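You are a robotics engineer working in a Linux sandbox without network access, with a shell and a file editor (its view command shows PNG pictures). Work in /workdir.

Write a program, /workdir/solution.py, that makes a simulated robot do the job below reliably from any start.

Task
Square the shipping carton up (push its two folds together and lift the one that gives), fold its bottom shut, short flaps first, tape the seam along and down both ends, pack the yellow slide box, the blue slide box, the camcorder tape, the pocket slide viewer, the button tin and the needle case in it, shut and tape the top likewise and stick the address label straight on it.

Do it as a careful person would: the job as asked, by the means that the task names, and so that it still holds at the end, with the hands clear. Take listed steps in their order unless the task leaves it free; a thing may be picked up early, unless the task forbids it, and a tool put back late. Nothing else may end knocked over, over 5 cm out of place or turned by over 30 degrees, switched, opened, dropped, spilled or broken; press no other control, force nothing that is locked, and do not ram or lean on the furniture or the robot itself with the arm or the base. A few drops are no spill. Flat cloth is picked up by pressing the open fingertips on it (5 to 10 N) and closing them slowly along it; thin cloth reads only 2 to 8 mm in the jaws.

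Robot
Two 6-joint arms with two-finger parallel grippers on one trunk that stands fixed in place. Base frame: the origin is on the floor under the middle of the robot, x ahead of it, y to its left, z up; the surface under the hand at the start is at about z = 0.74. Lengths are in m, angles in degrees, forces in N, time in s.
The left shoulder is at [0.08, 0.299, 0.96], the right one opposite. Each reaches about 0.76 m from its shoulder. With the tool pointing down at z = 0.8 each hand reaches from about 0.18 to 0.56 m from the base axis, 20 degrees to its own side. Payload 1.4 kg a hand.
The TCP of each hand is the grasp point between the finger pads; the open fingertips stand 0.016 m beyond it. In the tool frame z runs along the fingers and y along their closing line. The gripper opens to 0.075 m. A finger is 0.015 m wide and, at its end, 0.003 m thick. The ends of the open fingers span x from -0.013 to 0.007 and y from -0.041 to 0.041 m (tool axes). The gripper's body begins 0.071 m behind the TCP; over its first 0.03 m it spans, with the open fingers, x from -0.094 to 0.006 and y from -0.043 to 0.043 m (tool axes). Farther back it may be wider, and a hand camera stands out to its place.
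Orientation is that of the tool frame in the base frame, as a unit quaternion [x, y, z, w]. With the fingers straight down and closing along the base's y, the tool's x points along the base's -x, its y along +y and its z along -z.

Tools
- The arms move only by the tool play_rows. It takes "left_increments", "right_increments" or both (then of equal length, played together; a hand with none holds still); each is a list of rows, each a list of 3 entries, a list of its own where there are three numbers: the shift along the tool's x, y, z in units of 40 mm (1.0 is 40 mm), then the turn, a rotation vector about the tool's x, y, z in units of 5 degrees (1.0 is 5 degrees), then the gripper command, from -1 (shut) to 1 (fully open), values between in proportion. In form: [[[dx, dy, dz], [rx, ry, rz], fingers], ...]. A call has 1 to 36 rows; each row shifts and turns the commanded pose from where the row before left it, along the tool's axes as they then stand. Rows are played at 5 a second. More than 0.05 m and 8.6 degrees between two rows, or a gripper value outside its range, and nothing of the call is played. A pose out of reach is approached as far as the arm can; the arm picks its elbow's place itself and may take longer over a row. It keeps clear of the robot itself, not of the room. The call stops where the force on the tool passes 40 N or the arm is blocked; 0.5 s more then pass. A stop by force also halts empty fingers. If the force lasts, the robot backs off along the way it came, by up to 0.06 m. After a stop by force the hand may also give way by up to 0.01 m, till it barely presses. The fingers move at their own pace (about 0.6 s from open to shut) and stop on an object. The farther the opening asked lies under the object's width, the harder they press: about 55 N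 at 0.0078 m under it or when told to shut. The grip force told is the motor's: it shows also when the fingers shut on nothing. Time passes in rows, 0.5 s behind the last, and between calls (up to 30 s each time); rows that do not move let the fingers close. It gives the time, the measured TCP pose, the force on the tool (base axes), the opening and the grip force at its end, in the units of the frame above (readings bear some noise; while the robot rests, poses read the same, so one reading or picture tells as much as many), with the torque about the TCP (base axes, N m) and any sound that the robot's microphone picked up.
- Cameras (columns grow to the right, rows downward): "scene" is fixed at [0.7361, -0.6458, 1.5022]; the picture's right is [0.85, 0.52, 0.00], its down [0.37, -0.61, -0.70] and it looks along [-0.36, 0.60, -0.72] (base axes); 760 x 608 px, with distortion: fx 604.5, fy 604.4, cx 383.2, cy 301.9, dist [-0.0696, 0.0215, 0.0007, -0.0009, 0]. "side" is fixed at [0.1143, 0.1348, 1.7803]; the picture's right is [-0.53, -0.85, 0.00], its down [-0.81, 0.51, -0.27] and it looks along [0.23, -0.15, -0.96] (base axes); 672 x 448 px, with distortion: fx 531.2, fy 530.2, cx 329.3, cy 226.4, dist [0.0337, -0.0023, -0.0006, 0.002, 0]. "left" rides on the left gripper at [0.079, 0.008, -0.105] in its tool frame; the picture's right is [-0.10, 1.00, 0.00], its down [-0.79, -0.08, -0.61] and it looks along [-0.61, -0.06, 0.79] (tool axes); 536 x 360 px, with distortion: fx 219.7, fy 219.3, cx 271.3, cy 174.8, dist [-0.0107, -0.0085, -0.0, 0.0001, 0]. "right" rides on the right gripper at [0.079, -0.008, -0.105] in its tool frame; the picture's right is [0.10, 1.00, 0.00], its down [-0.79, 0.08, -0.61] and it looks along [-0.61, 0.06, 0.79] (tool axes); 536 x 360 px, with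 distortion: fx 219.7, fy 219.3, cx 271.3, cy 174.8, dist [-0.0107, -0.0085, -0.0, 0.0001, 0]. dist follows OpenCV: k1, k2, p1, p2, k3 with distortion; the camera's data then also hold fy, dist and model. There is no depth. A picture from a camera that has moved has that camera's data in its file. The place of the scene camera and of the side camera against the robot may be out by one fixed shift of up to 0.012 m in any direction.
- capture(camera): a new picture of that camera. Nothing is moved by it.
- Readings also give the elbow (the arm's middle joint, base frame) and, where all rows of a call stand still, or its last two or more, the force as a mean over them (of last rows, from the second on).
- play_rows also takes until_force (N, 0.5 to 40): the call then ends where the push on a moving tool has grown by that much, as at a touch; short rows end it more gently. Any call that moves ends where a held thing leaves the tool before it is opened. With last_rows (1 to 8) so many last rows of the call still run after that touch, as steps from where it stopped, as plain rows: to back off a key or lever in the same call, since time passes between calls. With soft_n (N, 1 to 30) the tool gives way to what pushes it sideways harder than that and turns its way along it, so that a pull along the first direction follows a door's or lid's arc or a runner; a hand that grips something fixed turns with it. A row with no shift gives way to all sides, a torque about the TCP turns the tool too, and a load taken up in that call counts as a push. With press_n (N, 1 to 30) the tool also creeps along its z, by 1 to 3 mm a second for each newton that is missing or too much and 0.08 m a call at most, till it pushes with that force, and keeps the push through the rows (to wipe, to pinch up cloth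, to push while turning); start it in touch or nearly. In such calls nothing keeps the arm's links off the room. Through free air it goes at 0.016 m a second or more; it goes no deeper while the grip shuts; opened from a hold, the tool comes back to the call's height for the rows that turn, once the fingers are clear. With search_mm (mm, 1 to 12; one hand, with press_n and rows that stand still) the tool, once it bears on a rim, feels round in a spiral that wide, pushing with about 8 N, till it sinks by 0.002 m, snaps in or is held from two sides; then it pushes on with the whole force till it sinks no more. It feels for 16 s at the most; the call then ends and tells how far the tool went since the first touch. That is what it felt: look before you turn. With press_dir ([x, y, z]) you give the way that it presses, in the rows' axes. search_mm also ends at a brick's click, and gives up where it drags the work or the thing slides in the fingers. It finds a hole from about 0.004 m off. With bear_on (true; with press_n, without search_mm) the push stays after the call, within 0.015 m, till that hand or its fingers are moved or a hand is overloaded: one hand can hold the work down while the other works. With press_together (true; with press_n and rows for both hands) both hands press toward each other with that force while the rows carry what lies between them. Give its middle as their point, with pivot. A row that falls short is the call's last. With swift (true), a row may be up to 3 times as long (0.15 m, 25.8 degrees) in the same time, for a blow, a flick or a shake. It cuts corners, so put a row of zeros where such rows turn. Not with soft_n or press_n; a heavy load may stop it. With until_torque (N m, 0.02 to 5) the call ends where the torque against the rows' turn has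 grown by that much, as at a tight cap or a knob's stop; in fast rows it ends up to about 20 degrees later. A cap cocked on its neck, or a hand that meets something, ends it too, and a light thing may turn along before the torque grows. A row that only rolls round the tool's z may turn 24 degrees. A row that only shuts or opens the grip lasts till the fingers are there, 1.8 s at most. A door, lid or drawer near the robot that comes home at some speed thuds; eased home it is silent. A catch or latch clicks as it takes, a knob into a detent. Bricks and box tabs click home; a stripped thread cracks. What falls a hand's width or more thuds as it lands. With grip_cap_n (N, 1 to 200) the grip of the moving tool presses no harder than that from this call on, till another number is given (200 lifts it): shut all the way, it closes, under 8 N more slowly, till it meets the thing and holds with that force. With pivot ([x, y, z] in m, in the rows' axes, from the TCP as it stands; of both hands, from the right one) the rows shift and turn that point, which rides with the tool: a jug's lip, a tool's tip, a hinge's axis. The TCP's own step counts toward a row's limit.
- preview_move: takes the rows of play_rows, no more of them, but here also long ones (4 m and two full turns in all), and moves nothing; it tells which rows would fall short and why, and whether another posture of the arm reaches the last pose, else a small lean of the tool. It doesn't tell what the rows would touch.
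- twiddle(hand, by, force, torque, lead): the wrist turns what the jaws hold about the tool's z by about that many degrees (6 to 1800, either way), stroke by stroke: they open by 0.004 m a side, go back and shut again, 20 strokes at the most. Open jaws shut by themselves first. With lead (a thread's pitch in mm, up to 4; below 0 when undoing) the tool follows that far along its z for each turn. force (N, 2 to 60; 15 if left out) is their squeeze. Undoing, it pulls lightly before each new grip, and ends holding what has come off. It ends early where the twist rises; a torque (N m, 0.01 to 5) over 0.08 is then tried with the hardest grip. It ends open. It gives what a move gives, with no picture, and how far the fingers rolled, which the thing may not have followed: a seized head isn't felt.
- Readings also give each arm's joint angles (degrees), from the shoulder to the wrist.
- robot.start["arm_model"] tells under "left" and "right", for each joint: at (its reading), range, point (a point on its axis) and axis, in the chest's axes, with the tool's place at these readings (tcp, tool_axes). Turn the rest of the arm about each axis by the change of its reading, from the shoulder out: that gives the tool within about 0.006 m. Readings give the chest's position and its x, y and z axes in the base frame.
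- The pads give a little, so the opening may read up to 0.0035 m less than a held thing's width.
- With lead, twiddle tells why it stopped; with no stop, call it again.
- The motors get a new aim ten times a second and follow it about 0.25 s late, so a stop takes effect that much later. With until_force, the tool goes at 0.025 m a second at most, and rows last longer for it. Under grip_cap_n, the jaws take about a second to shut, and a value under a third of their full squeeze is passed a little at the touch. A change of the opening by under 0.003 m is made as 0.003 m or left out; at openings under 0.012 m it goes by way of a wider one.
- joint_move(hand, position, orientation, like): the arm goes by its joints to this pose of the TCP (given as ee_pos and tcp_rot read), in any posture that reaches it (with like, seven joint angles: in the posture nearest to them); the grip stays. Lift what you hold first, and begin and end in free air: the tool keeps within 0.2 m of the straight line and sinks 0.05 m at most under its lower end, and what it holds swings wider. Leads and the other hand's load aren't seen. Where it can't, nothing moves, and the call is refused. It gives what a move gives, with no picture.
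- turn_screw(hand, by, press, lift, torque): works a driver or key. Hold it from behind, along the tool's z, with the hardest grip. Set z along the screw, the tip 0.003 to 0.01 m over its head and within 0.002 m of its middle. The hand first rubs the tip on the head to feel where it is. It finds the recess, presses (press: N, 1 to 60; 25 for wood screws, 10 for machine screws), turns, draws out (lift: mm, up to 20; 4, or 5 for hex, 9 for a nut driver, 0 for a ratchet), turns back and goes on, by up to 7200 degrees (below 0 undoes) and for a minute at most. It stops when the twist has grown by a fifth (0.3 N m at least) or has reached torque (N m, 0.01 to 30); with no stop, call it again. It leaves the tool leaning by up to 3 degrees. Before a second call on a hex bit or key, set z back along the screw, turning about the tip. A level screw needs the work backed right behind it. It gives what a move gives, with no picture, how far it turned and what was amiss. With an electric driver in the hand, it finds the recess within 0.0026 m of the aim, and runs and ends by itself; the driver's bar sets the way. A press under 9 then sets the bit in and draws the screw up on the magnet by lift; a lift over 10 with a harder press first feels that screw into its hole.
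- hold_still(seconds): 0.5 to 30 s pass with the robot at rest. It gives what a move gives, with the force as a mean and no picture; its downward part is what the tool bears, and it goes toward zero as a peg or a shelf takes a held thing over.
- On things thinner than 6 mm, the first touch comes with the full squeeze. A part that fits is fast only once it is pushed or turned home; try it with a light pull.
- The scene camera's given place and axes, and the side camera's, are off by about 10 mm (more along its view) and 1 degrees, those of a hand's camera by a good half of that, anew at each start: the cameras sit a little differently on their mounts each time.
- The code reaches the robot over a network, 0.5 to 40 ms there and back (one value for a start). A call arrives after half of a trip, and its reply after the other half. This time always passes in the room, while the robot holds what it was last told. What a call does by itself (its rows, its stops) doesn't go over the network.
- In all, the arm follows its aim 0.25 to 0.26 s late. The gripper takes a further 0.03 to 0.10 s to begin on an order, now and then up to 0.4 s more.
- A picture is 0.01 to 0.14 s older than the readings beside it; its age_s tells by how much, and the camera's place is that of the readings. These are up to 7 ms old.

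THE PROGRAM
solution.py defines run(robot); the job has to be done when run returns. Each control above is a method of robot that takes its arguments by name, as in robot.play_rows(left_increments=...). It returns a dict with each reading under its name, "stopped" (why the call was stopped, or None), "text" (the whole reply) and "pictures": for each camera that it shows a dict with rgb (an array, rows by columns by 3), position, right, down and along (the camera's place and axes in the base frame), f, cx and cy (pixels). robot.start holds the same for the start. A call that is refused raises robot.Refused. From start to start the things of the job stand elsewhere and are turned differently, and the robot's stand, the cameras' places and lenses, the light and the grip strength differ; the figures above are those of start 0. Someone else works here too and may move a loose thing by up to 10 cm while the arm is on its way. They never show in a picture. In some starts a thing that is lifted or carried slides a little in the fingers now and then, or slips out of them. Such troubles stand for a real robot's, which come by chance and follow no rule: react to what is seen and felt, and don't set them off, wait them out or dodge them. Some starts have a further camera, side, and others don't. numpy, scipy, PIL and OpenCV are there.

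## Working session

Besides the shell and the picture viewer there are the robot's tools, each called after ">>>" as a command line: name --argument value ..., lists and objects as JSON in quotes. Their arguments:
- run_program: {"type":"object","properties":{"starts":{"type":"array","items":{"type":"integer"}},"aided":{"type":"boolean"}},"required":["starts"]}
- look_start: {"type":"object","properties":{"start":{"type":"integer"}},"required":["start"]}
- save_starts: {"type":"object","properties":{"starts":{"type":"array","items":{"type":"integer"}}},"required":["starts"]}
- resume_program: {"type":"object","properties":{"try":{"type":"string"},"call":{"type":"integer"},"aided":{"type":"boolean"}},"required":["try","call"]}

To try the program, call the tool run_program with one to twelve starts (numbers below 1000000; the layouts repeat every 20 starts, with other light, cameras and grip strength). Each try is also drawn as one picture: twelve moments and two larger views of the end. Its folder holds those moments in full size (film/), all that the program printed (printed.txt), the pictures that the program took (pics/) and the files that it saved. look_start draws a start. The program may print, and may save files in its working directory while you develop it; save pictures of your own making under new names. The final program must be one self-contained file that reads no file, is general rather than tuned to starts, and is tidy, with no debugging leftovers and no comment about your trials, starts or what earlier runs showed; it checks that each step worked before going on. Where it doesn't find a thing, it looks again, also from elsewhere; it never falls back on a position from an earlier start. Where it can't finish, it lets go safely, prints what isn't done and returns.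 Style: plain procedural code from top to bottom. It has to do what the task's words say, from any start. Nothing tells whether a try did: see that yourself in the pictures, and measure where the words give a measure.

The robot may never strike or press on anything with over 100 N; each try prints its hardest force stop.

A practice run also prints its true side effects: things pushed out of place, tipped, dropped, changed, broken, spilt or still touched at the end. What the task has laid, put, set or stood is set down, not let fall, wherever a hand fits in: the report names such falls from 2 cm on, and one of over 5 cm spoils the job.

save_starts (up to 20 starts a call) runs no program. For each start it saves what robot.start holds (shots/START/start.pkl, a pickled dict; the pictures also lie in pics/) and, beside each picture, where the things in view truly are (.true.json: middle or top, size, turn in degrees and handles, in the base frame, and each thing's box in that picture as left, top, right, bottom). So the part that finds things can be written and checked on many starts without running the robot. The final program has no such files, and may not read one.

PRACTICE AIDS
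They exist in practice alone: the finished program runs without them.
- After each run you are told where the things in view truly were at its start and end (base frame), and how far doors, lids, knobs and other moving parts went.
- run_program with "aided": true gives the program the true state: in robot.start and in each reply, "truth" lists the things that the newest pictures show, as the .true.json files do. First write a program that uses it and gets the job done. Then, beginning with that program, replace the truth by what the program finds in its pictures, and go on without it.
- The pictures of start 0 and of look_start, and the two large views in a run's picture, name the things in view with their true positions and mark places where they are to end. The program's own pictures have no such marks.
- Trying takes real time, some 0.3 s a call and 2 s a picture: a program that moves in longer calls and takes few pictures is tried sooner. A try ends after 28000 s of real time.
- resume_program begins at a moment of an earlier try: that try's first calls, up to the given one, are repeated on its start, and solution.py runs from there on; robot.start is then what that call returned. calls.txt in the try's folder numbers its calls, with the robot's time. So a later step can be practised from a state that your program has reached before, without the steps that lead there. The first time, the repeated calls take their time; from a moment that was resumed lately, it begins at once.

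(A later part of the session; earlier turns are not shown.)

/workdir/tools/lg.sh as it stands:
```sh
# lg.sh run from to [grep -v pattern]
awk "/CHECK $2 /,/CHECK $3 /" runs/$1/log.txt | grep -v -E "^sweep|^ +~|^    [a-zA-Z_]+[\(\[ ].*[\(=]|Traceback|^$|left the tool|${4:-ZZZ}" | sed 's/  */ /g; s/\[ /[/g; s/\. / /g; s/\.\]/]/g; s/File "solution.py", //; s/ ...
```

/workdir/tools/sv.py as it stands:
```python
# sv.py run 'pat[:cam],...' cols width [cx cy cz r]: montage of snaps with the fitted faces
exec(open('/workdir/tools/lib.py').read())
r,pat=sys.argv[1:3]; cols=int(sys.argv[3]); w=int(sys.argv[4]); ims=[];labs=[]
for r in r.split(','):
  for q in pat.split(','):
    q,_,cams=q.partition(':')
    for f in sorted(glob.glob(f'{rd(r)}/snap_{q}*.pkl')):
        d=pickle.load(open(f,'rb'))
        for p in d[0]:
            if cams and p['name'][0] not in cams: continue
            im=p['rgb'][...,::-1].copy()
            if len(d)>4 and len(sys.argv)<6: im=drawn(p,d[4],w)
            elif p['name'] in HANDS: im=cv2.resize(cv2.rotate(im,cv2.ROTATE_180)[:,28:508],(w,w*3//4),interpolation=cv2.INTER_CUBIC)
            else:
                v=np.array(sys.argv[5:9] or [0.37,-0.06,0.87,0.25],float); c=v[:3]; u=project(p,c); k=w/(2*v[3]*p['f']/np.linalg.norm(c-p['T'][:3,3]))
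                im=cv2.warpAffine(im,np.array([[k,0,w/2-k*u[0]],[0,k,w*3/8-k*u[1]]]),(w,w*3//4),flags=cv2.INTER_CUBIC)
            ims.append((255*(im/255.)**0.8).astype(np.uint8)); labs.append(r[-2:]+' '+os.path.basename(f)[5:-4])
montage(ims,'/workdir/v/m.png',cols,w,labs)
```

```bash
cd /workdir; for s in 4 13 17; do echo "== $s"; grep -n "TXT" runs/069_start$s/log.txt | grep -v heard | head -4 | cut -c1-300; grep "TXT" runs/069_start$s/log.txt | grep -v heard | sed 's/TXT [0-9]*//' | cut -c1-120 | sort | uniq -c | sort -rn | head -4; done; ls runs/069_start4 | head -100 | tr '\n' ' '
```

```text
== 4
110:  TXT 324 right hand out of reach, approached as far as the arm can: row 4 (row 4: the arm would meet the robot's body; short by 0.003 m and 0.0 degrees)
111:  TXT 325 right hand out of reach, approached as far as the arm can: row 1 (row 1: the arm would meet the robot's body; short by 0.019 m and 0.0 degrees)
112:  TXT 326 right hand out of reach, approached as far as the arm can: row 1 (row 1: the arm would meet the robot's body; short by 0.027 m and 0.0 degrees)
113:  TXT 327 right hand out of reach, approached as far as the arm can: row 1 (row 1: the arm would meet the robot's body; short by 0.036 m and 0.0 degrees)
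   1837    right hand out of reach, approached as far as the arm can: row 1 (row 1: the arm would meet the robot's body; short b
      1    right hand out of reach, approached as far as the arm can: row 4 (row 4: the arm would meet the robot's body; short b
      1    right hand out of reach, approached as far as the arm can: row 2 (row 2: the arm would meet the robot's body; short b
== 13
241:  TXT 517 left hand out of reach, approached as far as the arm can: row 8 (row 8: joint 4 at its end (1 is at the shoulder); short by 0.043 m and 7.0 degrees)
286:  TXT 598 right hand out of reach, approached as far as the arm can: row 1 (row 1: the arm would meet the robot's body; short by 0.028 m and 3.0 degrees)
289:  TXT 600 right hand out of reach, approached as far as the arm can: row 1 (row 1: the arm would meet the robot's body; short by 0.008 m and 3.0 degrees)
290:  TXT 601 right hand out of reach, approached as far as the arm can: row 1 (row 1: the arm would meet the robot's body; short by 0.01 m and 0.0 degrees)
  20099    right hand out of reach, approached as far as the arm can: row 1 (row 1: the arm would meet the robot's body; short b
      4    right hand out of reach, approached as far as the arm can: row 2 (row 2: the arm would meet the robot's body; short b
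      1    right hand out of reach, approached as far as the arm can: row 5 (row 5: the arm would meet the robot's body; short b
      1    left hand out of reach, approached as far as the arm can: row 8 (row 8: joint 4 at its end (1 is at the shoulder); sh
== 17
234:  TXT 455 left hand out of reach, approached as far as the arm can: row 9 (row 9: joint 4 at its end (1 is at the shoulder); short by 0.006 m and 1.0 degrees)
235:  TXT 456 left hand out of reach, approached as far as the arm can: row 1 (row 1: joint 4 at its end (1 is at the shoulder); short by 0.018 m and 3.0 degrees)
236:  TXT 457 left hand out of reach, approached as far as the arm can: row 2 (row 2: joint 4 at its end (1 is at the shoulder); short by 0.01 m and 2.0 degrees)
237:  TXT 458 left hand out of reach, approached as far as the arm can: row 1 (row 1: joint 4 at its end (1 is at the shoulder); short by 0.012 m and 2.0 degrees)
  19653    right hand out of reach, approached as far as the arm can: row 1 (row 1: the arm would meet the robot's body; short b
      2    left hand out of reach, approached as far as the arm can: row 1 (row 1: joint 4 at its end (1 is at the shoulder); sh
      1    right hand out of reach, approached as far as the arm can: row 2 (row 2: the arm would meet the robot's body; short b
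      1    left hand out of reach, approached as far as the arm can: row 9 (row 9: joint 4 at its end (1 is at the shoulder); sh
calls.txt ck_aside.pkl ck_cal.pkl ck_clear.pkl ck_folded.pkl ck_gun0.pkl ck_open0.pkl ck_shorts.pkl ck_started.pkl ck_stood.pkl ck_taped0.pkl ck_tube.pkl film film.png log.txt pics printed.txt snap_000_flat.pkl snap_001_box.pkl snap_002_pick.pkl snap_003_flat.pkl snap_004_pin.pkl snap_005_lifted.pkl snap_006_flat.pkl snap_007_beside.pkl snap_008_over.pkl snap_009_carton.pkl snap_010_carton.pkl snap_011_carton.pkl snap_012_tipped.pkl snap_013_gun.pkl snap_014_carton.pkl snap_015_carton.pkl snap_016_carton.pkl snap_017_right a30 r57 F5.5.pkl snap_018_right a114 r60 F5.5.pkl snap_019_carton.pkl snap_020_left a24 r59 F5.5.pkl snap_021_left a107 r50 F5.5.pkl snap_022_carton.pkl snap_023_carton.pkl snap_024_iron.pkl snap_025_front46.pkl snap_026_carton.pkl snap_027_carton.pkl snap_028_front46.pkl snap_029_front72.pkl snap_030_shared.pkl snap_031_alone.pkl snap_032_carton.pkl snap_033_back46.pkl snap_034_back72.pkl snap_035_back40.pkl snap_036_carton.pkl snap_037_seam.pkl snap_038_gun.pkl snap_039_gun.pkl snap_040_carton.pkl snap_041_cells.pkl snap_042_edge.pkl snap_043_wall2.pkl snap_044_gun.pkl snap_045_carton.pkl snap_046_tape.pkl snap_047_carton.pkl snap_048_carton.pkl snap_049_carton.pkl snap_050_seam.pkl snap_051_failed.pkl solution.py 
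```

```bash
cd /workdir && sh tools/lg.sh 069_start4 folded gun0 'TXT' | head -20; sed -n '325,334p' runs/069_start4/calls.txt | cut -c1-330
```

```text
CHECK folded 308 t 353.0
36 carton [.432 -.088 .873] -45.5 by [-11 -3 3] .8 th 89 [89 92 54 41] s.59 vs truth [10 24 -0] 3.0 tilt 0 bbf=40 fbf=52 lbf=88 lw=88 rbf=87
37 seam [.365, -.163, .873] -48.0 90 bbf=87 fbf=90 lbf=90 lw=88 rbf=90 | l [.379 -.033 .924] e[-1 1 2] f[0 0 -22] w74.1 r [.275 -.296 1.055] e[-2 4 0] f[0 0 0] w.0
38 tape gun [.251 -.362 .776] 68 [.85 .74] vs truth [29 12 -2] 3 tilt 0
39 tape gun [.523 -.367 .955] 115 [.2]
 slid [8 -1 -1] [-7.3 -1.4]
40 carton [.43 -.095 .873] -44.9 by [-2 -7 9] .7 th 90 [89 90 91 91] s.58 vs truth [10 21 -0] 2.9 tilt 0 bbf=83 fbf=84 lbf=89 lw=88 rbf=89
CHECK gun0 2176 t 1701.0
325 370.2 s play_rows
326 370.9 s play_rows
327 371.6 s play_rows
328 372.3 s play_rows
329 373.0 s play_rows
330 373.8 s play_rows
331 374.5 s play_rows
332 375.2 s play_rows
333 375.9 s play_rows
334 376.6 s play_rows
```

```bash
cd /workdir && for s in 10 8 13; do echo "== $s"; sh tools/lg.sh 069_start$s folded taped0 | head -12; done
```

```text
== 10

CHECK folded 332 t 377.9
37 carton [.438 -.094 .873] -46.6 by [-4 -2 2] .2 th 89 [88 89 54 41] s.57 vs truth [7 13 0] 1.2 tilt 0 bbf=40 fbf=52 lbf=88 lw=88 rbf=87
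38 seam [.373, -.16, .873] -47.0 90 bbf=89 fbf=90 lbf=90 lw=88 rbf=90 | l [.382 -.04 .925] e[-5 0 3] f[0 0 -21] w74.1 r [.277 -.298 1.051] e[0 2 -5] f[-2 0 3] w.0
39 tape gun [.253 -.373 .777] 66 [.82 .74] vs truth [15 4 -1] 2 tilt 0
40 tape gun [.632 -.293 1.046] 146 [.83] vs truth [17 24 -4] 19 tilt 91
 slid [2 0 5] [3.3 -.5]
41 carton [.433 -.096 .873] -45.6 by [-6 -2 2] 1.0 th 89 [92 90 93 89] s.55 vs truth [5 12 0] 1.4 tilt 0 bbf=90 fbf=90 lbf=90 lw=88
CHECK gun0 357 t 406.9 |  rip |  [125 -1 -1] [-6.7 .1 -1.2] |  [120 -1 7] [-6.3 -.8 -.3] |  [111 -1 22] [-5.6 -1.5 -.5] |  [100 -0 35] [-4.8 -1.6 -1.6] |  [92 -1 46] [-4.1 -.9 -1.7] |  [97 -2 42] [-.6 -.1 -1.2] |  [118 2 54] [-.5 -1.7 .2] |  rip |  [95 1 71] [.1 -1.8 .1] |  [99 2 68] [.1 -.6 -1 ] |  [98 2 62] [.4 -.4 -9.1] |  rip |  [91 1 62] [-.2 -.2 -8.8] |  [76 2 63] [-.6 -1 -8.5] |  rip |  [61 1 63] [-.8 -1.2 -7.8] |  [43 -1 63] [-.6 -.9 -8.6] |  rip |  [32 -1 63] [-.3 -1.4 -8 ]
42 cells [.372, -.161, .873] -47.0 90 bbf=90 fbf=90 lbf=90 lw=88 | l [.38 -.039 .924] e[-7 0 2] f[0 0 -21] w74.5 r [.455 -.12 .936] e[-3 2 1] f[-1 -1 -8] w21.8
43 edge [.372, -.161, .873] -47.0 90 bbf=90 fbf=90 lbf=90 lw=88 rbf=90 | l [.417 -.007 .926] e[-2 -2 3] f[0 0 -20] w.0 r [.454 -.119 .936] e[-4 2 1] f[-1 -1 -8] w21.8 |  [19 -3 63] [-.1 -1.5 -8.3] |  rip |  [9 0 63] [-.5 -2.7 -7.1] |  rip |  [-11 -0 64] [-.9 -3.2 -6.2] |  rip |  [-32 -0 65] [.1 .3 -8.7] |  [-36 2 65] [-.8 -1 -8.3] |  rip |  [-55 -3 64] [-1.3 -1.1 -7.9] |  rip |  [-71 -1 63] [-1.5 -1 -7.6] |  rip |  [-87 -0 63] [-2 -1.6 -7.3] |  [-102 -1 63] [-2.2 -1.7 -7.3] |  [-117 3 60] [-.8 -1.4 -1.1] |  [-123 1 60] [-.3 -.9 .9] |  [-131 0 55] [-.3 -.7 1.1] |  [-130 1 43] [0 -.6 .2] |  [-128 0 39] [4 1.7 -.7] |  rip |  [-126 1 38] [7.1 -.5 .2] |  [-126 1 38] [7.2 -.9 -.4] |  [-126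 1 33] [7.1 -.7 -.7] |  rip |  [-126 0 21] [7.4 -.4 -1.1] |  [-126 -0 11] [7.8 .4 -1.6] |  [-126 -1 3] [8.2 .9 -2.2]
44 wall2 [.373, -.161, .873] -47.0 90 bbf=90 fbf=90 lbf=90 lw=88 rbf=90 | l [.419 -.005 .926] e[0 -1 3] f[0 0 -20] w.0 r [.344 -.007 .876] e[-2 1 1] f[6 -5 -2] w21.8 |  [-124 -3 -4] [9 2.8 -3.5] |  snap |  [-116 -5 -2] [7.3 1.6 -2.9] |  [-119 -4 -0] [7.6 3.3 -3.9]
== 8

CHECK folded 281 t 327.8
33 carton [.427 -.101 .873] -49.2 by [-12 -3 2] .8 th 91 [87 89 53 41] s.62 vs truth [-8 6 0] .7 tilt 0 bbf=40 fbf=52 lbf=86 lw=90 rbf=87
34 seam [.375, -.157, .873] -49.0 90 bbf=87 fbf=90 lbf=90 lw=90 rbf=90 | l [.374 -.045 .925] e[-3 -1 3] f[0 0 -21] w74.2 r [.28 -.301 1.056] e[4 -1 1] f[-1 -1 0] w.0
35 tape gun [.255 -.413 .776] 60 [.72 .77] vs truth [1 -2 -2] 1 tilt 0
36 tape gun [.613 -.329 1.049] 143 [.84] vs truth [-2 9 -1] 27 tilt 92
 slid [-0 0 4] [4.6 .1]
37 carton [.42 -.1 .873] -47.8 by [-7 0 1] 1.4 th 90 [90 92 90 92] s.58 vs truth [-12 6 0] 1.3 tilt 0 bbf=88 fbf=90 lbf=90 lw=90
CHECK gun0 308 t 358.8 |  [128 3 -2] [-7.1 2.3 -3.1] |  [123 2 9] [-6.7 .4 -2.6] |  [119 0 15] [-6.1 -.2 -2 ] |  rip |  [112 -1 35] [-5.5 -.8 -2.3] |  [106 -2 43] [-5.1 -.1 -3 ] |  [114 2 49] [-1.7 1.4 -3.3] |  [121 2 58] [-.1 -0 -2.5] |  [105 1 66] [-.5 .5 -2.9] |  [92 1 67] [-0 .4 -3.2] |  snap, rip |  [92 -2 63] [.4 .7 -1.7] |  [91 -2 62] [-.4 2.8 -11.3] |  [77 2 62] [-.8 2.1 -1.3] |  rip |  [62 2 62] [-1.1 1.9 -11 ] |  [49 1 62] [-1.3 2 -1.9] |  rip |  [36 0 62] [-1.3 1.2 -1.3]
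38 cells [.372, -.159, .873] -49.0 90 bbf=90 fbf=90 lbf=90 lw=90 | l [.37 -.048 .924] e[-8 -4 2] f[0 0 -21] w74.3 r [.445 -.127 .935] e[1 -1 0] f[0 2 -10] w21.8
39 edge [.372, -.159, .873] -49.0 90 bbf=90 fbf=90 lbf=90 lw=90 | l [.407 -.006 .926] e[-3 2 3] f[0 -1 -20] w.0 r [.443 -.126 .935] e[0 0 0] f[0 2 -10] w21.8 |  rip |  [17 -2 62] [-.8 4.4 -14.1] |  [8 -2 62] [0 2 -11.6] |  rip |  [-9 -3 62] [-1 -3.6 -6.2] |  rip |  [-23 -3 61] [-2.7 -5.2 -4.9] |  rip |  [-37 0 61] [-4.3 -6.6 -4.4] |  rip |  [-53 -3 60] [-4.2 -5.1 -4.9] |  rip |  [-70 -0 60] [-4.5 -5.2 -4.7] |  [-85 0 60] [-5.1 -6.3 -4.1] |  rip |  [-101 2 60] [-4.5 -6 -4.6] |  [-110 1 60] [-3.2 -4.9 .8] |  [-122 3 69] [-2.6 -4.5 1.4] |  [-129 2 57] [-3.3 -5.4 1.5] |  [-128 -2 42] [-3 -4.5 .9] |  [-121 -4 38] [.6 -1.9 -.1] |  rip |  [-121 -4 36] [4.7 -1.8 .4] |  [-121 -2 36] [5.5 -1.1 -.3] |  [-121 2 33] [5.1 -1.5 -.4] |  rip |  [-121 2 22] [4.9 -1.9 -.5] |  [-121 2 11] [4.8 -2.5 -.7] |  rip |  [-121 1 3] [4.5 -3 -.8]
40 wall2 [.374, -.159, .873] -49.0 90 bbf=90 fbf=90 lbf=90 lw=90 | l [.407 -.007 .926] e[-2 2 3] f[0 -1 -20] w.0 r [.34 -.01 .876] e[3 -1 1] f[1 -5 -1] w21.8 |  [-120 1 -1] [4.3 -3.5 -.8] |  snap |  [-120 -1 1] [4.9 -2.5 -1.6] |  [-123 -0 4] [4.8 -3.2 -.2]
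== 13

CHECK folded 329 t 367.6
38 carton [.421 -.094 .873] -48.8 by [-16 -1 2] .3 th 88 [90 89 53 41] s.70 vs truth [3 11 -0] 1.5 tilt 0 bbf=39 fbf=52 lbf=88 lw=88 rbf=88
39 seam [.357, -.156, .873] -5.0 90 bbf=89 fbf=90 lbf=90 lw=88 rbf=90 | l [.37 -.036 .923] e[-2 2 1] f[0 0 -22] w74.0 r [.276 -.296 1.055] e[0 4 0] f[0 0 0] w.0
40 tape gun [.248 -.373 .774] 66 [.81 .72] vs truth [12 4 -4] 2 tilt 0
41 tape gun [.6 -.301 1.044] 147 [.88] vs truth [10 17 0] 17 tilt 90
 slid [-1 -0 2] [4.4 .9]
42 carton [.417 -.094 .873] -48.5 by [-4 1 -0] .3 th 88 [90 91 89 89] s.64 vs truth [2 12 0] 1.3 tilt 0 bbf=90 fbf=90 lbf=90 lw=88
CHECK gun0 360 t 401.1 |  [129 0 -5] [-7.5 3 -1.2] |  [128 -1 -2] [-7.4 2.1 -1.2] |  [120 -0 18] [-6.6 .4 -.8] |  rip |  [111 -2 35] [-5.8 .6 -.6] |  rip |  [107 -0 47] [-5.6 1.5 -2.3] |  [114 1 48] [-2.1 2.4 -2.8] |  [123 5 58] [-.5 0 -1.4] |  [106 2 67] [-.8 .4 -1.7] |  [91 0 64] [-.4 .2 -1.8] |  snap, rip |  [90 1 65] [.2 -.1 -1.3] |  [90 1 65] [-.2 .1 -10 ] |  [79 0 66] [-.9 .7 -1.1] |  rip |  [62 -1 65] [-1.3 .8 -9.6] |  [47 -1 66] [-1.7 1.6 -10 ] |  rip |  [32 -0 66] [-1.4 1 -9.8]
43 cells [.356, -.156, .873] -5.0 90 bbf=90 fbf=90 lbf=90 lw=88 | l [.368 -.036 .922] e[-3 2 0] f[0 0 -22] w74.0 r [.438 -.118 .939] e[-2 2 4] f[0 2 -10] w21.6
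44 edge [.356, -.156, .873] -5.0 90 bbf=90 fbf=90 lbf=90 lw=88 | l [.41 -.001 .925] e[3 1 2] f[0 0 -20] w.0 r [.437 -.117 .939] e[-3 3 4] f[0 2 -10] w21.6 |  rip |  [15 1 66] [-.5 -.4 -9.4] |  [7 -1 65] [-.3 .8 -1.2] |  rip |  [-12 -2 65] [-.2 1.3 -9.8] |  rip |  [-22 1 65] [-.4 1.1 -9.6] |  rip |  [-40 -0 64] [-.8 .2 -9.3] |  [-57 -2 62] [-.4 .8 -10 ] |  rip |  [-70 -3 61] [-1.4 -.1 -8.3] |  rip |  [-85 -0 61] [-2.3 -1.3 -7.8] |  [-103 0 60] [-1.9 -.5 -8.5] |  [-115 -1 59] [-.3 1 -3.5] |  [-130 2 58] [.8 1.4 -1.1] |  [-130 2 50] [0 0 -.2] |  [-128 1 44] [-.6 -.7 .5] |  rip |  [-127 2 39] [2.5 -.1 .1] |  [-126 1 39] [6.2 -1.4 .1] |  [-126 0 38] [6.6 -1.4 -.8] |  [-125 -1 33] [7 -.2 -1.6] |  rip |  [-125 -2 21] [7.5 .7 -2.1] |  [-125 -3 11] [8.1 2.1 -2.6] |  rip |  [-125 -1 2] [8.1 2.4 -2.4]
45 wall2 [.357, -.157, .873] -5.0 90 bbf=90 fbf=90 lbf=90 lw=88 | l [.411 -.001 .925] e[3 0 2] f[0 0 -20] w.0 r [.334 -.001 .875] e[-1 0 0] f[7 -4 -2] w22.0 |  [-123 1 -3] [7.9 2.3 -2.9] |  snap |  [-115 -2 -0] [6.7 1.5 -3.3] |  [-119 -2 2] [6.5 1 -2.8]
```

```bash
cd /workdir && for s in 0 17; do echo "== $s"; sh tools/lg.sh 069_start$s folded taped0 | head -12; done; python3 tools/sv.py 069_start0 '42,43:s,44,45,46,47' 3 500; cat src/kin.py | sed -n 1,107p | grep -n "def \|^[A-Z]" 
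```

```text
== 0

CHECK folded 365 t 406.7
39 carton [.433 -.1 .873] -45.2 by [-9 -4 1] -.0 th 89 [89 88 55 40] s.63 vs truth [-12 -11 0] -1.9 tilt 0 bbf=39 fbf=52 lbf=88 lw=88 rbf=87
40 seam [.391, -.147, .873] -43.0 90 bbf=89 fbf=90 lbf=90 lw=88 rbf=90 | l [.378 -.04 .924] e[-3 7 2] f[0 -1 -22] w74.2 r [.274 -.3 1.05 ] e[-2 0 -5] f[-1 -1 3] w.0
41 tape gun [.253 -.373 .778] 66 [.85 .72] vs truth [-23 -9 -0] -2 tilt 0
42 tape gun [.629 -.29 1.05 ] 144 [.87] vs truth [-18 -21 -0] 9 tilt 91
 slid [-2 0 6] [3 .3]
43 carton [.429 -.101 .873] -45.1 by [-5 -1 1] .1 th 89 [94 90 92 92] s.62 vs truth [-14 -10 0] -2.3 tilt 0 bbf=90 fbf=90 lbf=90 lw=88
CHECK gun0 392 t 437.2 |  rip |  [124 0 4] [-7.6 .8 -2 ] |  [118 0 11] [-7.4 .3 -3.4] |  [103 -2 23] [-6.2 -.3 -3.4] |  [96 -0 37] [-5.4 -.2 -3.2] |  [92 -2 42] [-5.3 .1 -3.9] |  [97 -2 45] [-1.5 .4 -3 ] |  [109 -0 56] [-.5 -.1 -2.7] |  [102 -0 62] [-.7 -.8 -1.9] |  [98 3 68] [-.4 -.7 -1.7] |  [103 -17 24] [-1.6 .2 -3.5] |  [103 -4 24] [-3 .9 -2.8] |  [101 -2 26] [-4.3 2.3 -4.1] |  [95 1 34] [-5.5 2.4 -5 ] |  [77 6 42] [-5.9 1 -5.4] |  [61 5 49] [-6.7 2.7 -7.6]
44 cells [.323, -.087, .912] -42.0 91 bbf=90 fbf=90 lbf=90 lw=88 | l [.302 .029 .909] e[-78 76 -13] f[3 -3 -26] w74.6 r [.475 -.141 .922] e[21 -15 -13] f[-3 7 -8] w21.8 |  rip |  snap
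45 edge [.328, .004, .873] -41.0 90 bbf=90 fbf=52 lbf=92 rbf=103 | l [.411 -.008 .91 ] e[-3 1 -13] f[0 1 -19] w.0 r [.402 -.105 .905] e[-51 21 -30] f[-1 1 -3] w21.8 |  [-25 -33 14] [-3.1 1.3 -5 ] |  [-28 -41 -9] [-0 .8 -3.6] |  [-19 -51 -13] [-.7 -.6 -1.3] |  [-44 -56 -21] [-.2 -2.1 2.4] |  [-44 -55 -19] [.3 1.6 -.4] |  [-49 -44 -13] [-.4 2.8 .3] |  [-59 -38 -12] [-.5 3.7 .1] |  [-76 -34 -7] [-.6 4.1 0 ] |  [-92 -32 -5] [-.9 3.8 .3] |  [-103 -8 28] [-.8 2.3 2.4] |  [-112 -4 40] [-1.7 1.1 3.2] |  [-141 15 67] [-.4 -.1 .7] |  [-143 11 64] [1.4 1.6 -2.1] |  [-106 -8 36] [1.6 .7 -1.3] |  [-72 -33 40] [1.2 .5 .5] |  [-70 -34 42] [1.1 .6 .5] |  [-72 -33 41] [.9 .5 .7] |  [-71 -34 28] [1.1 .6 .6] |  [-71 -34 18] [.8 .4 .7] |  [-68 -35 11] [.1 -.1 1.1]
46 wall2 [.343, .03, .873] -44.0 91 bbf=90 fbf=52 lbf=95 rbf=112 | l [.423 .008 .9 ] e[9 18 -23] f[-1 -2 -19] w.0 r [.356 -.077 .884] e[15 -64 9] f[0 0 1] w21.8 |  [-63 -31 9] [1.5 .8 -1.3] |  [-60 -31 8] [1.6 1.1 -1.9] |  [-56 -31 3] [1.2 .6 -1.7]
== 17

CHECK folded 281 t 327.6
33 carton [.426 -.107 .873] -46.3 by [-13 -6 -2] .2 th 86 [90 91 55 39] s.53 vs truth [8 4 0] 1.0 tilt 0 bbf=40 fbf=52 lbf=88 lw=87 rbf=88
34 seam [.362, -.166, .873] -47.0 90 bbf=89 fbf=90 lbf=90 lw=87 rbf=90 | l [.371 -.049 .924] e[-2 4 2] f[0 -1 -22] w74.2 r [.275 -.299 1.053] e[-2 1 -2] f[-1 0 0] w.0
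35 tape gun [.249 -.369 .776] 65 [.81 .69] vs truth [13 0 -2] 0 tilt 0
36 tape gun [.62 -.302 1.047] 147 [.86] vs truth [12 9 -2] 16 tilt 90
 slid [0 -0 7] [3.9 .2]
37 carton [.421 -.105 .873] -47.3 by [-4 2 1] -1.0 th 88 [89 89 93 91] s.52 vs truth [4 9 0] -.6 tilt 0 bbf=89 fbf=90 lbf=90 lw=87
CHECK gun0 308 t 358.2 |  rip |  [130 -0 0] [-7.4 1 -1.1] |  [125 -1 8] [-7.3 .5 -2 ] |  [115 -1 23] [-6.1 -.4 -1.1] |  [101 -0 40] [-4.9 -.7 -2.3] |  [96 -2 43] [-4.5 .3 -2.7] |  [98 -1 47] [-.6 .3 -1.4] |  [112 2 56] [.1 -.8 -.6] |  [109 2 66] [-.7 -1.3 -.2] |  [97 2 65] [-.1 -.6 -1.1] |  snap, rip |  [93 -2 62] [-0 .1 -8.3] |  [89 -1 62] [-.5 1.4 -9.2] |  rip |  [74 3 62] [-.6 0 -7.9] |  [62 2 62] [-.8 -.5 -7.7] |  rip |  [46 1 62] [-.8 -.5 -8.5] |  [33 -1 62] [-.7 -.2 -8.9]
38 cells [.361, -.166, .873] -46.0 90 bbf=90 fbf=90 lbf=90 lw=87 | l [.37 -.048 .924] e[-4 5 2] f[0 0 -22] w74.4 r [.444 -.13 .935] e[-2 1 0] f[-1 0 -9] w21.8
39 edge [.361, -.166, .873] -46.0 90 bbf=90 fbf=90 lbf=90 lw=87 | l [.409 -.01 .924] e[-1 3 1] f[0 -2 -20] w.0 r [.443 -.13 .935] e[-2 1 0] f[-1 0 -9] w21.8 |  rip |  [17 -4 62] [-.3 1 -9.8] |  [6 -0 62] [-.4 -.6 -8.3] |  rip |  [-13 -0 62] [-.3 -.9 -7.8] |  rip |  [-26 -1 62] [-0 .8 -8.7] |  rip |  [-39 1 62] [-.6 .3 -8.6] |  rip |  [-56 -1 60] [-1.1 -.3 -8.1] |  [-72 -1 59] [-1.7 -.9 -7.3] |  rip |  [-85 -1 59] [-2.4 -1.4 -6.9] |  rip |  [-104 1 59] [-1.5 -.3 -7.9] |  [-117 1 55] [-.4 .1 -1.6] |  [-124 2 58] [.1 0 -.1] |  [-130 3 54] [-.5 -1.2 .2] |  [-129 1 45] [-.4 -.6 -.3] |  [-120 -4 40] [2.8 1.2 -1.1] |  rip |  [-119 -3 38] [7.7 2 -1.8] |  [-119 -3 38] [8.7 3.4 -2.8] |  [-119 -2 34] [8 2.9 -2 ] |  rip |  [-118 -1 23] [7.8 2.5 -2 ] |  [-119 -1 13] [7.3 1.8 -1.6] |  rip |  [-118 -1 4] [7.3 1.8 -1.7]
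40 wall2 [.363, -.167, .873] -46.0 90 bbf=90 fbf=90 lbf=90 lw=87 | l [.41 -.011 .924] e[-1 3 1] f[0 -1 -20] w.0 r [.34 -.019 .877] e[3 -5 2] f[6 -4 -2] w21.8 |  [-118 2 1] [7.6 2.3 -3.6] |  snap |  [-118 -0 3] [7.5 3.1 -4.2] |  [-120 2 7] [7.9 4.8 -5.8]
8:HANDS = ('left', 'right')
9:SIDE = {'left': 1.0, 'right': -1.0}
10:X, Y, Z = np.eye(3)
11:DOWN = np.diag([-1.0, 1.0, -1.0])
12:LIMITS = np.array([[-148, 148], [-88, 118], [-70, 85], [-88, 88], [-88, 88], [-118, 118]], float)
13:LINKS = np.array([[0.02, 0, 0], [0, 0, 0.264], [0.245, 0, 0.06], [0.074, 0, 0], [0.1663, 0, 0], [0, 0, -0.044]])
14:SHOULDERS = {hand: np.array([0.06, 0.3 * SIDE[hand], 0.96]) for hand in HANDS}
15:AXES = (Z, Y, Y, Y, Z, X)
16:TOOL_AT_ZERO = np.array([[0, 0, 1.0], [0, 1, 0], [-1, 0, 0]])
18:BASE = np.eye(4)
21:def vec(*a):
25:def unit(v):
29:def turn(axis, degrees):
36:def rotvec(R):
40:def frame(p, R=np.eye(3)):
46:def inverse(T):
50:def apply(T, points):
54:def joints_of(reply, hand):
59:def chain(hand, q):
72:def forward(hand, q):
76:def angle_of(y, x):
80:def joints_for(hand, T):
99:def margin(hand, T):
105:def aim(yaw=0.0, lean=0.0, roll=0.0):Traceback (most recent call last):
  File "/workdir/tools/sv.py", line 18, in <module>
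    montage(ims,'/workdir/v/m.png',cols,w,labs)
    ~~~~~~~^^^^^^^^^^^^^^^^^^^^^^^^^^^^^^^^^^^^
  File "/workdir/tools/mont.py", line 11, in montage
    H=max(i.shape[0] for i in ims)
ValueError: max() iterable argument is empty
```

View /workdir/v/m.png

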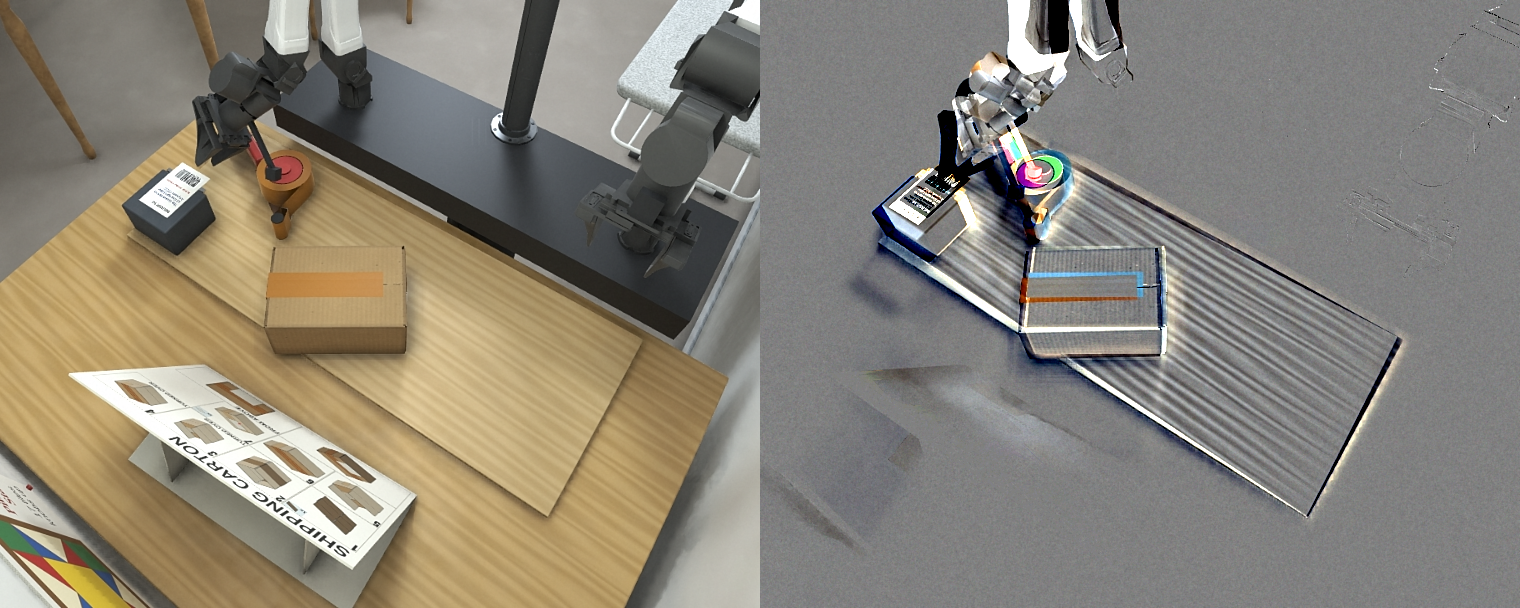

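```bash
cd /workdir && ls runs/069_start13 | grep -E "snap_0(4[6-9]|5|6)" | tr '\n' ' '; python3 tools/sv.py 069_start13 '048,054:s,056:s,059:s' 3 520
```

```text
snap_046_gun.pkl snap_047_carton.pkl snap_048_tape.pkl snap_049_carton.pkl snap_050_seam.pkl snap_051_gun.pkl snap_052_gun.pkl snap_053_carton.pkl snap_054_cells.pkl snap_055_edge.pkl snap_056_wall2.pkl snap_057_gun.pkl snap_058_carton.pkl snap_059_tape.pkl snap_060_carton.pkl snap_061_seam.pkl snap_062_gun.pkl snap_063_gun.pkl snap_064_carton.pkl snap_065_cells.pkl snap_066_edge.pkl snap_067_wall2.pkl 
```

View /workdir/v/m.png

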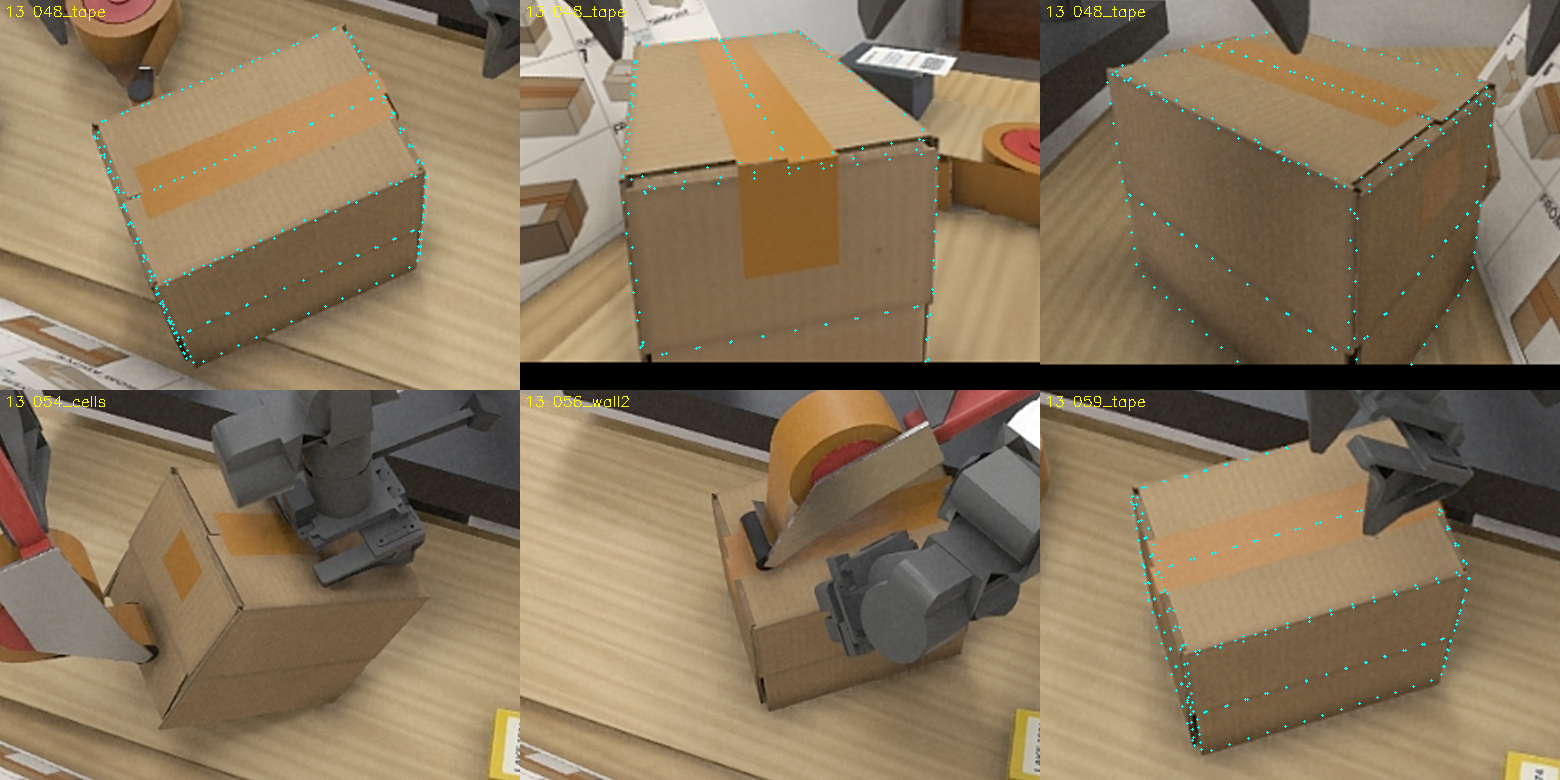

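```bash
cd /workdir && for s in 5 12; do echo "== $s"; grep -v "^ \|^$\|Traceback" runs/069_start$s/log.txt | cut -c1-170; done; for s in 4 8 10 13 17 0; do echo "== $s"; head -10 runs/069_start$s/log.txt | cut -c1-130 | sed 's/  */ /g; s/^-1 //; s/vs truth//; s/0\.\([0-9]\)/.\1/g' | awk 'NR==1{print substr($0,1,50)} NR>1{printf "%s; ",$0}' | sed 's/ slide//g; s/\[ \?-\?\.[0-9]* -\?\.[0-9]* \.[0-9]* \?\]//g'; echo; done; cat tools/dry.py
```

```text
== 5
(np.int64(7636), np.float64(0.23737021850134454), array([-0.225, -0.302, -0.34 , -0.061,  0.024,  0.134, -0.257,  0.124]))
0 flat [ 0.327 -0.17  -0.011] -1 [0.32] vs truth [   8. -353. -762.] 0 tilt 0
0 yellow slide box [0.448 0.388 0.763] 36 [0.56 0.75] vs truth [-17.  -4.  -1.] 0 tilt 0
0 blue slide box [ 0.445 -0.37   0.765] 91 [0.69 0.41] vs truth [ -41. -883.    1.] -3 tilt 0
0 camcorder tape [0.319 0.343 0.758] 46 [0.88 0.78] vs truth [-9. -0. -0.] 1 tilt 0
0 needle case [0.255 0.365 0.758] 89 [0.49 0.38] vs truth [ -74. -147.   -1.] 11 tilt 0
1 needle case [ 0.421 -0.332  0.762] 180 [0.51 0.43] vs truth [  92. -844.    3.] 12 tilt 0
<run_path>.Failed: the needle case is nowhere to be seen
2 failed [0.319, 0.183, 0.751] -91.0 0 lw=2
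== 12
(np.int64(8048), np.float64(0.2652458313137007), array([-0.178,  0.159, -0.091,  0.064,  0.575, -0.033, -0.262,  0.169]))
0 flat [ 0.327 -0.195  0.003] -1 [0.32] vs truth [  18. -368. -748.] 0 tilt 0
0 yellow slide box [ 0.68  -0.272  0.769] 100 [0.39 0.24] vs truth [ 203. -680.    5.] -23 tilt 0
<run_path>.Failed: the left arm cannot reach a pose on its way (joints [-57.  58. -76. 103.   8. -57.])
1 failed [0.309, 0.173, 0.751] -91.0 0 lw=2
== 4
(np.int64(5959), np.float64(.3784314414134942), ar
0 flat [ .307 .172 -.006] 4 [.32]  [ -3. 17. -757.] 4 tilt 0; 0 yellow box  147 [.85 .84]  [-8. 27. -8.] 3 tilt 0; 0 blue box  157 [.87 .77]  [-30. 24. -6.] 2 tilt 0; 0 camcorder tape  62 [.89 .76]  [-22. 18. -5.] 4 tilt 0; 0 needle case  3 [.73 .63]  [-29. 11. -1.] 2 tilt 19; 0 button tin  150 [.88 .87]  [-24. 12. -2.] -25 tilt 0; 0 pocket viewer  -86 [.91 .81]  [-17. 11. -3.] 4 tilt 0; 0 tape gun  8 [.87 .8 ]  [16. 21. -8.] 3 tilt 0; 0 address label  3 [.94 .71]  [ 25. 26. -10.] 3 tilt 0; 
== 8
(np.int64(6864), np.float64(.21530460412733904), a
0 flat  0 [.33]  [ -5. 2. -749.] 1 tilt 0; 0 yellow box  15 [.86 .84]  [-12. 6. -2.] 1 tilt 0; 0 blue box  165 [.88 .71]  [-15. 8. 1.] 2 tilt 10; 0 camcorder tape  97 [.87 .76]  [-13. 2. -1.] 1 tilt 0; 0 needle case  15 [.76 .8 ]  [-11. 3. -0.] 2 tilt 0; 0 button tin  149 [.83 .86]  [-13. 1. 2.] -32 tilt 0; 0 pocket viewer  -90 [.87 .77]  [-11. 0. 0.] 1 tilt 0; 0 tape gun  5 [.86 .82]  [-1. 4. 1.] 1 tilt 0; 0 address label  0 [.95 .62]  [ 4. 5. -0.] 1 tilt 0; 
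== 10
(np.int64(7110), np.float64(.29749747503020607), a
0 flat [ .309 .095 -.005] 2 [.32]  [ 1. 12. -756.] 1 tilt 0; 0 yellow box  119 [.85 .84]  [ 3. 16. -8.] 1 tilt 0; 0 blue box  96 [.88 .81]  [-2. 14. -8.] 2 tilt 0; 0 camcorder tape  86 [.77 .74]  [-12. 2. -2.] 2 tilt 9; 0 needle case  11 [.85 .81]  [-10. 8. -5.] 1 tilt 0; 0 button tin  -40 [.85 .87]  [-9. 5. -2.] -41 tilt 0; 0 pocket viewer  -87 [.86 .76]  [-5. 6. -2.] 2 tilt 0; 0 tape gun  8 [.89 .8 ]  [12. 12. -7.] 2 tilt 0; 0 address label  3 [.93 .69]  [18. 16. -8.] 2 tilt 0; 
== 13
(np.int64(6308), np.float64(.2693037582054938), ar
0 flat [.309 .029 0. ] 2 [.35]  [ 3. 8. -751.] 1 tilt 0; 0 yellow box  12 [.86 .7 ]  [-3. 14. -5.] 4 tilt 10; 0 blue box  152 [.88 .66]  [-2. 13. -1.] -1 tilt 9; 0 camcorder tape  165 [.86 .79]  [-2. 6. -1.] 1 tilt 0; 0 needle case  150 [.86 .85]  [-7. 9. -2.] 1 tilt 0; 0 button tin  -40 [.9 .88]  [-5. 8. -1.] 36 tilt 0; 0 pocket viewer  47 [.83 .57]  [-9. 7. -0.] 2 tilt 13; 0 tape gun  7 [.86 .81]  [ 9. 11. 0.] 1 tilt 0; 0 address label  3 [.93 .69]  [14. 14. -1.] 2 tilt 0; 
== 17
(np.int64(6946), np.float64(.25609441585093884), a
0 flat [ .312 .12 -.002] 2 [.34]  [ 6. 5. -753.] 1 tilt 0; 0 yellow box  43 [.79 .75]  [ 1. 9. -2.] 6 tilt 8; 0 blue box  168 [.9 .78]  [-2. 8. -2.] 1 tilt 0; 0 camcorder tape  168 [.89 .78]  [ 1. 7. -3.] 0 tilt 0; 0 needle case  2 [.69 .63]  [-3. 10. 0.] 1 tilt 18; 0 button tin  100 [.87 .81]  [-1. 6. -2.] 30 tilt 0; 0 pocket viewer  -3 [.93 .78]  [ 2. 4. -2.] 0 tilt 0; 0 tape gun  7 [.85 .78]  [10. 4. -1.] 1 tilt 0; 0 address label  2 [.94 .71]  [14. 7. -2.] 1 tilt 0; 
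== 0
(np.int64(7088), np.float64(.3130128634653505), ar
0 flat [ .304 -.001 0. ] -2 [.33]  [ -6. -6. -751.] -2 tilt 0; 0 yellow box  133 [.85 .83]  [ -4. -14. -2.] -3 tilt 0; 0 blue box  20 [.87 .75]  [ -3. -18. -3.] -1 tilt 8; 0 camcorder tape  79 [.85 .82]  [ -3. -10. -2.] -2 tilt 0; 0 needle case  -2 [.86 .82]  [ 1. -9. -2.] -2 tilt 0; 0 button tin  150 [.86 .85]  [-2. -7. -0.] 17 tilt 0; 0 pocket viewer  149 [.91 .75]  [ 5. -7. -2.] -2 tilt 0; 0 tape gun  3 [.91 .77]  [-23. -8. 1.] -2 tilt 0; 0 address label  -1 [.94 .62]  [-26. -11. -2.] -1 tilt 0; 
# dry.py layout [-v]: ideal robot, reports reach and clearance by line of job.py
exec(open('/workdir/tools/lib.py').read())
import traceback,time
LOG={}; HELD=[0]
class Fake:
    Refused=Exception
    def __init__(s): s.T={h:PARK[h].copy() for h in HANDS}; s.w={h:0.075 for h in HANDS}; s.t=0; s.n=0; s.start=s.reply()
    def reply(s):
        r={'stopped':None,'text':'heard: rip snap','t':s.t,'pictures':{}}
        for h in HANDS:
            q=joints_for(h,s.T[h])-FRICTION*S.get('way',{h:0})[h]; k=-SIDE[h]
            if 'push' in S: q=q-give(h,q,S['push'][h],S['contact'][h])-give(h,q,*S['load'][h])
            T=forward(h,q)
            r.update({h+'_ee_pos':T[:3,3],h+'_tcp_rot':Rot.from_matrix(T[:3,:3]).as_quat(),h+'_width':s.w[h],h+'_joint angles':[k*q[0],q[1],0,q[2]+90,q[3],90-k*q[4],k*q[5]]})
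        return r
    def hold_still(s,seconds): s.t+=seconds; return s.reply()
    def play_rows(s,**a):
        fr=[f for f in traceback.extract_stack() if f.filename in('job.py','find.py')]; key=STAGE+' '+'/'.join(str(f.lineno) for f in fr); s.n+=1
        hs=[h for h in HANDS if h+'_increments' in a]
        for i in range(len(a[hs[0]+'_increments'])):
            for h in hs:
                d,r,g=a[h+'_increments'][i]; s.T[h]=s.T[h]@frame(np.array(d)*0.04,turn(r,5)); s.w[h]=max((g+1)*0.0375,HELD[0] if h=='left' else 0)
            s.t+=0.2; r=s.reply(); q={h:joints_of(r,h) for h in HANDS}; B={h:balls(h,q[h],s.w[h]) for h in HANDS}
            oth=[v for k,v in S['solids'].items() if k!='carton']
            v=[min(margin(h,s.T[h]) for h in hs),apart(*B.values())*1000,min(room(B[h],STAND[:2]) for h in hs)*1000,min(room(B[h],oth) for h in hs)*1000,min(room(B[h],[S['solids']['carton']]) for h in hs)*1000 if 'carton' in S['solids'] and any(f.name in('travel','swing') for f in traceback.extract_stack()) else 999]
            if '-w' in sys.argv and v[1]<6:
                D=np.linalg.norm(B['left'][0][:,None]-B['right'][0],axis=2)-B['left'][1][:,None]-B['right'][1]; say(key,np.unravel_index(D.argmin(),D.shape))
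            LOG[key]=np.minimum(LOG.get(key,v),v)
        s.t+=0.5; return s.reply()
def note(*a): pass
mark=rolled=check=note
def require(*a): pass
TR=truth_of(int(sys.argv[1]))
FL=placed(*TR['shipping carton']['centre'][:2],0,0)
def find_flat(f): S['skew']+=6; return f
def shift_frame(b): pass
def views(*a): pass
def untaped(p): return []
def pushing(h): return vec(5,5,-5)
def find_carton(folds,*c,**k):
    set_carton(S['carton'],HIGH+FLAP*np.cos(np.radians(min(folds.get(n,0) for n in HINGES))))
    if folds: S['skew']=0
    return {n:folds.get(n,0) for n in HINGES}
def find(n,h): set_thing(n,S['things'][n]); return True
def find_gun_in_hand(): return S['gun hold']
_pick,_release=pick,release
def pick(n):
    HELD[0]=GOODS[n][0][1]; G=S['things'][n]; H=best_hold(n,G); h=_pick(n)
    if '-p' in sys.argv: say('  ',STAGE,n,G[:2,3].round(2),'lean %.0f side %.0f'%(np.degrees(np.arcsin(-H[2,0]))-GOODS[n][2],np.degrees(np.arcsin(H[2,1]))))
    return h
def release(*a): HELD[0]=0; _release(*a)
def survey(): pass
def look(c): pass
def prepared(p): pass
def calibrate(p): pass
def find_all(p):
    S['middle']=FL[1,3]; S['solids']['wall']=frame([0.3,FL[1,3]+0.65,1]),(1,0.1,1); [look_round(h) for h in HANDS]
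    for n in GOODS:
        t=TR.get(n,{'centre':[0.23,FL[1,3]+0.185,0.766],'yaw':-90}); set_thing(n,placed(*t['centre'],t['yaw']))
    set_thing('tape gun',FL@placed(0.041,-0.357,0.778,5)); set_thing('address label',FL@frame([0.107,-0.5,0.824])); return nudged(FL,vec(-0.006,0,0,float(os.environ.get('YAW',3))))
say=print
def print(*a): pass
STAGE=''
src=open('/workdir/exp/j1.py').read(); exec(src[:src.index('def run(')].replace('survey.pkl','/dev/null'))
begin(Fake())
for n in [n[2:] for n in list(globals()) if n.startswith('s_')]:
    STAGE=n; t=time.time()
    try: globals()['s_'+n]()
    except Failed as e: say('FAILED',n,e,[f.lineno for f in traceback.extract_tb(e.__traceback__) if f.filename=='job.py']); break
say(sys.argv[1],'t %.0f calls %d'%(S['robot'].t,S['robot'].n),'[margin arms stand things carton]')
for k,v in LOG.items():
    if '-v' in sys.argv or np.any(v<[5,15,8,0,0]): say('  ',k,v.round().astype(int))
```

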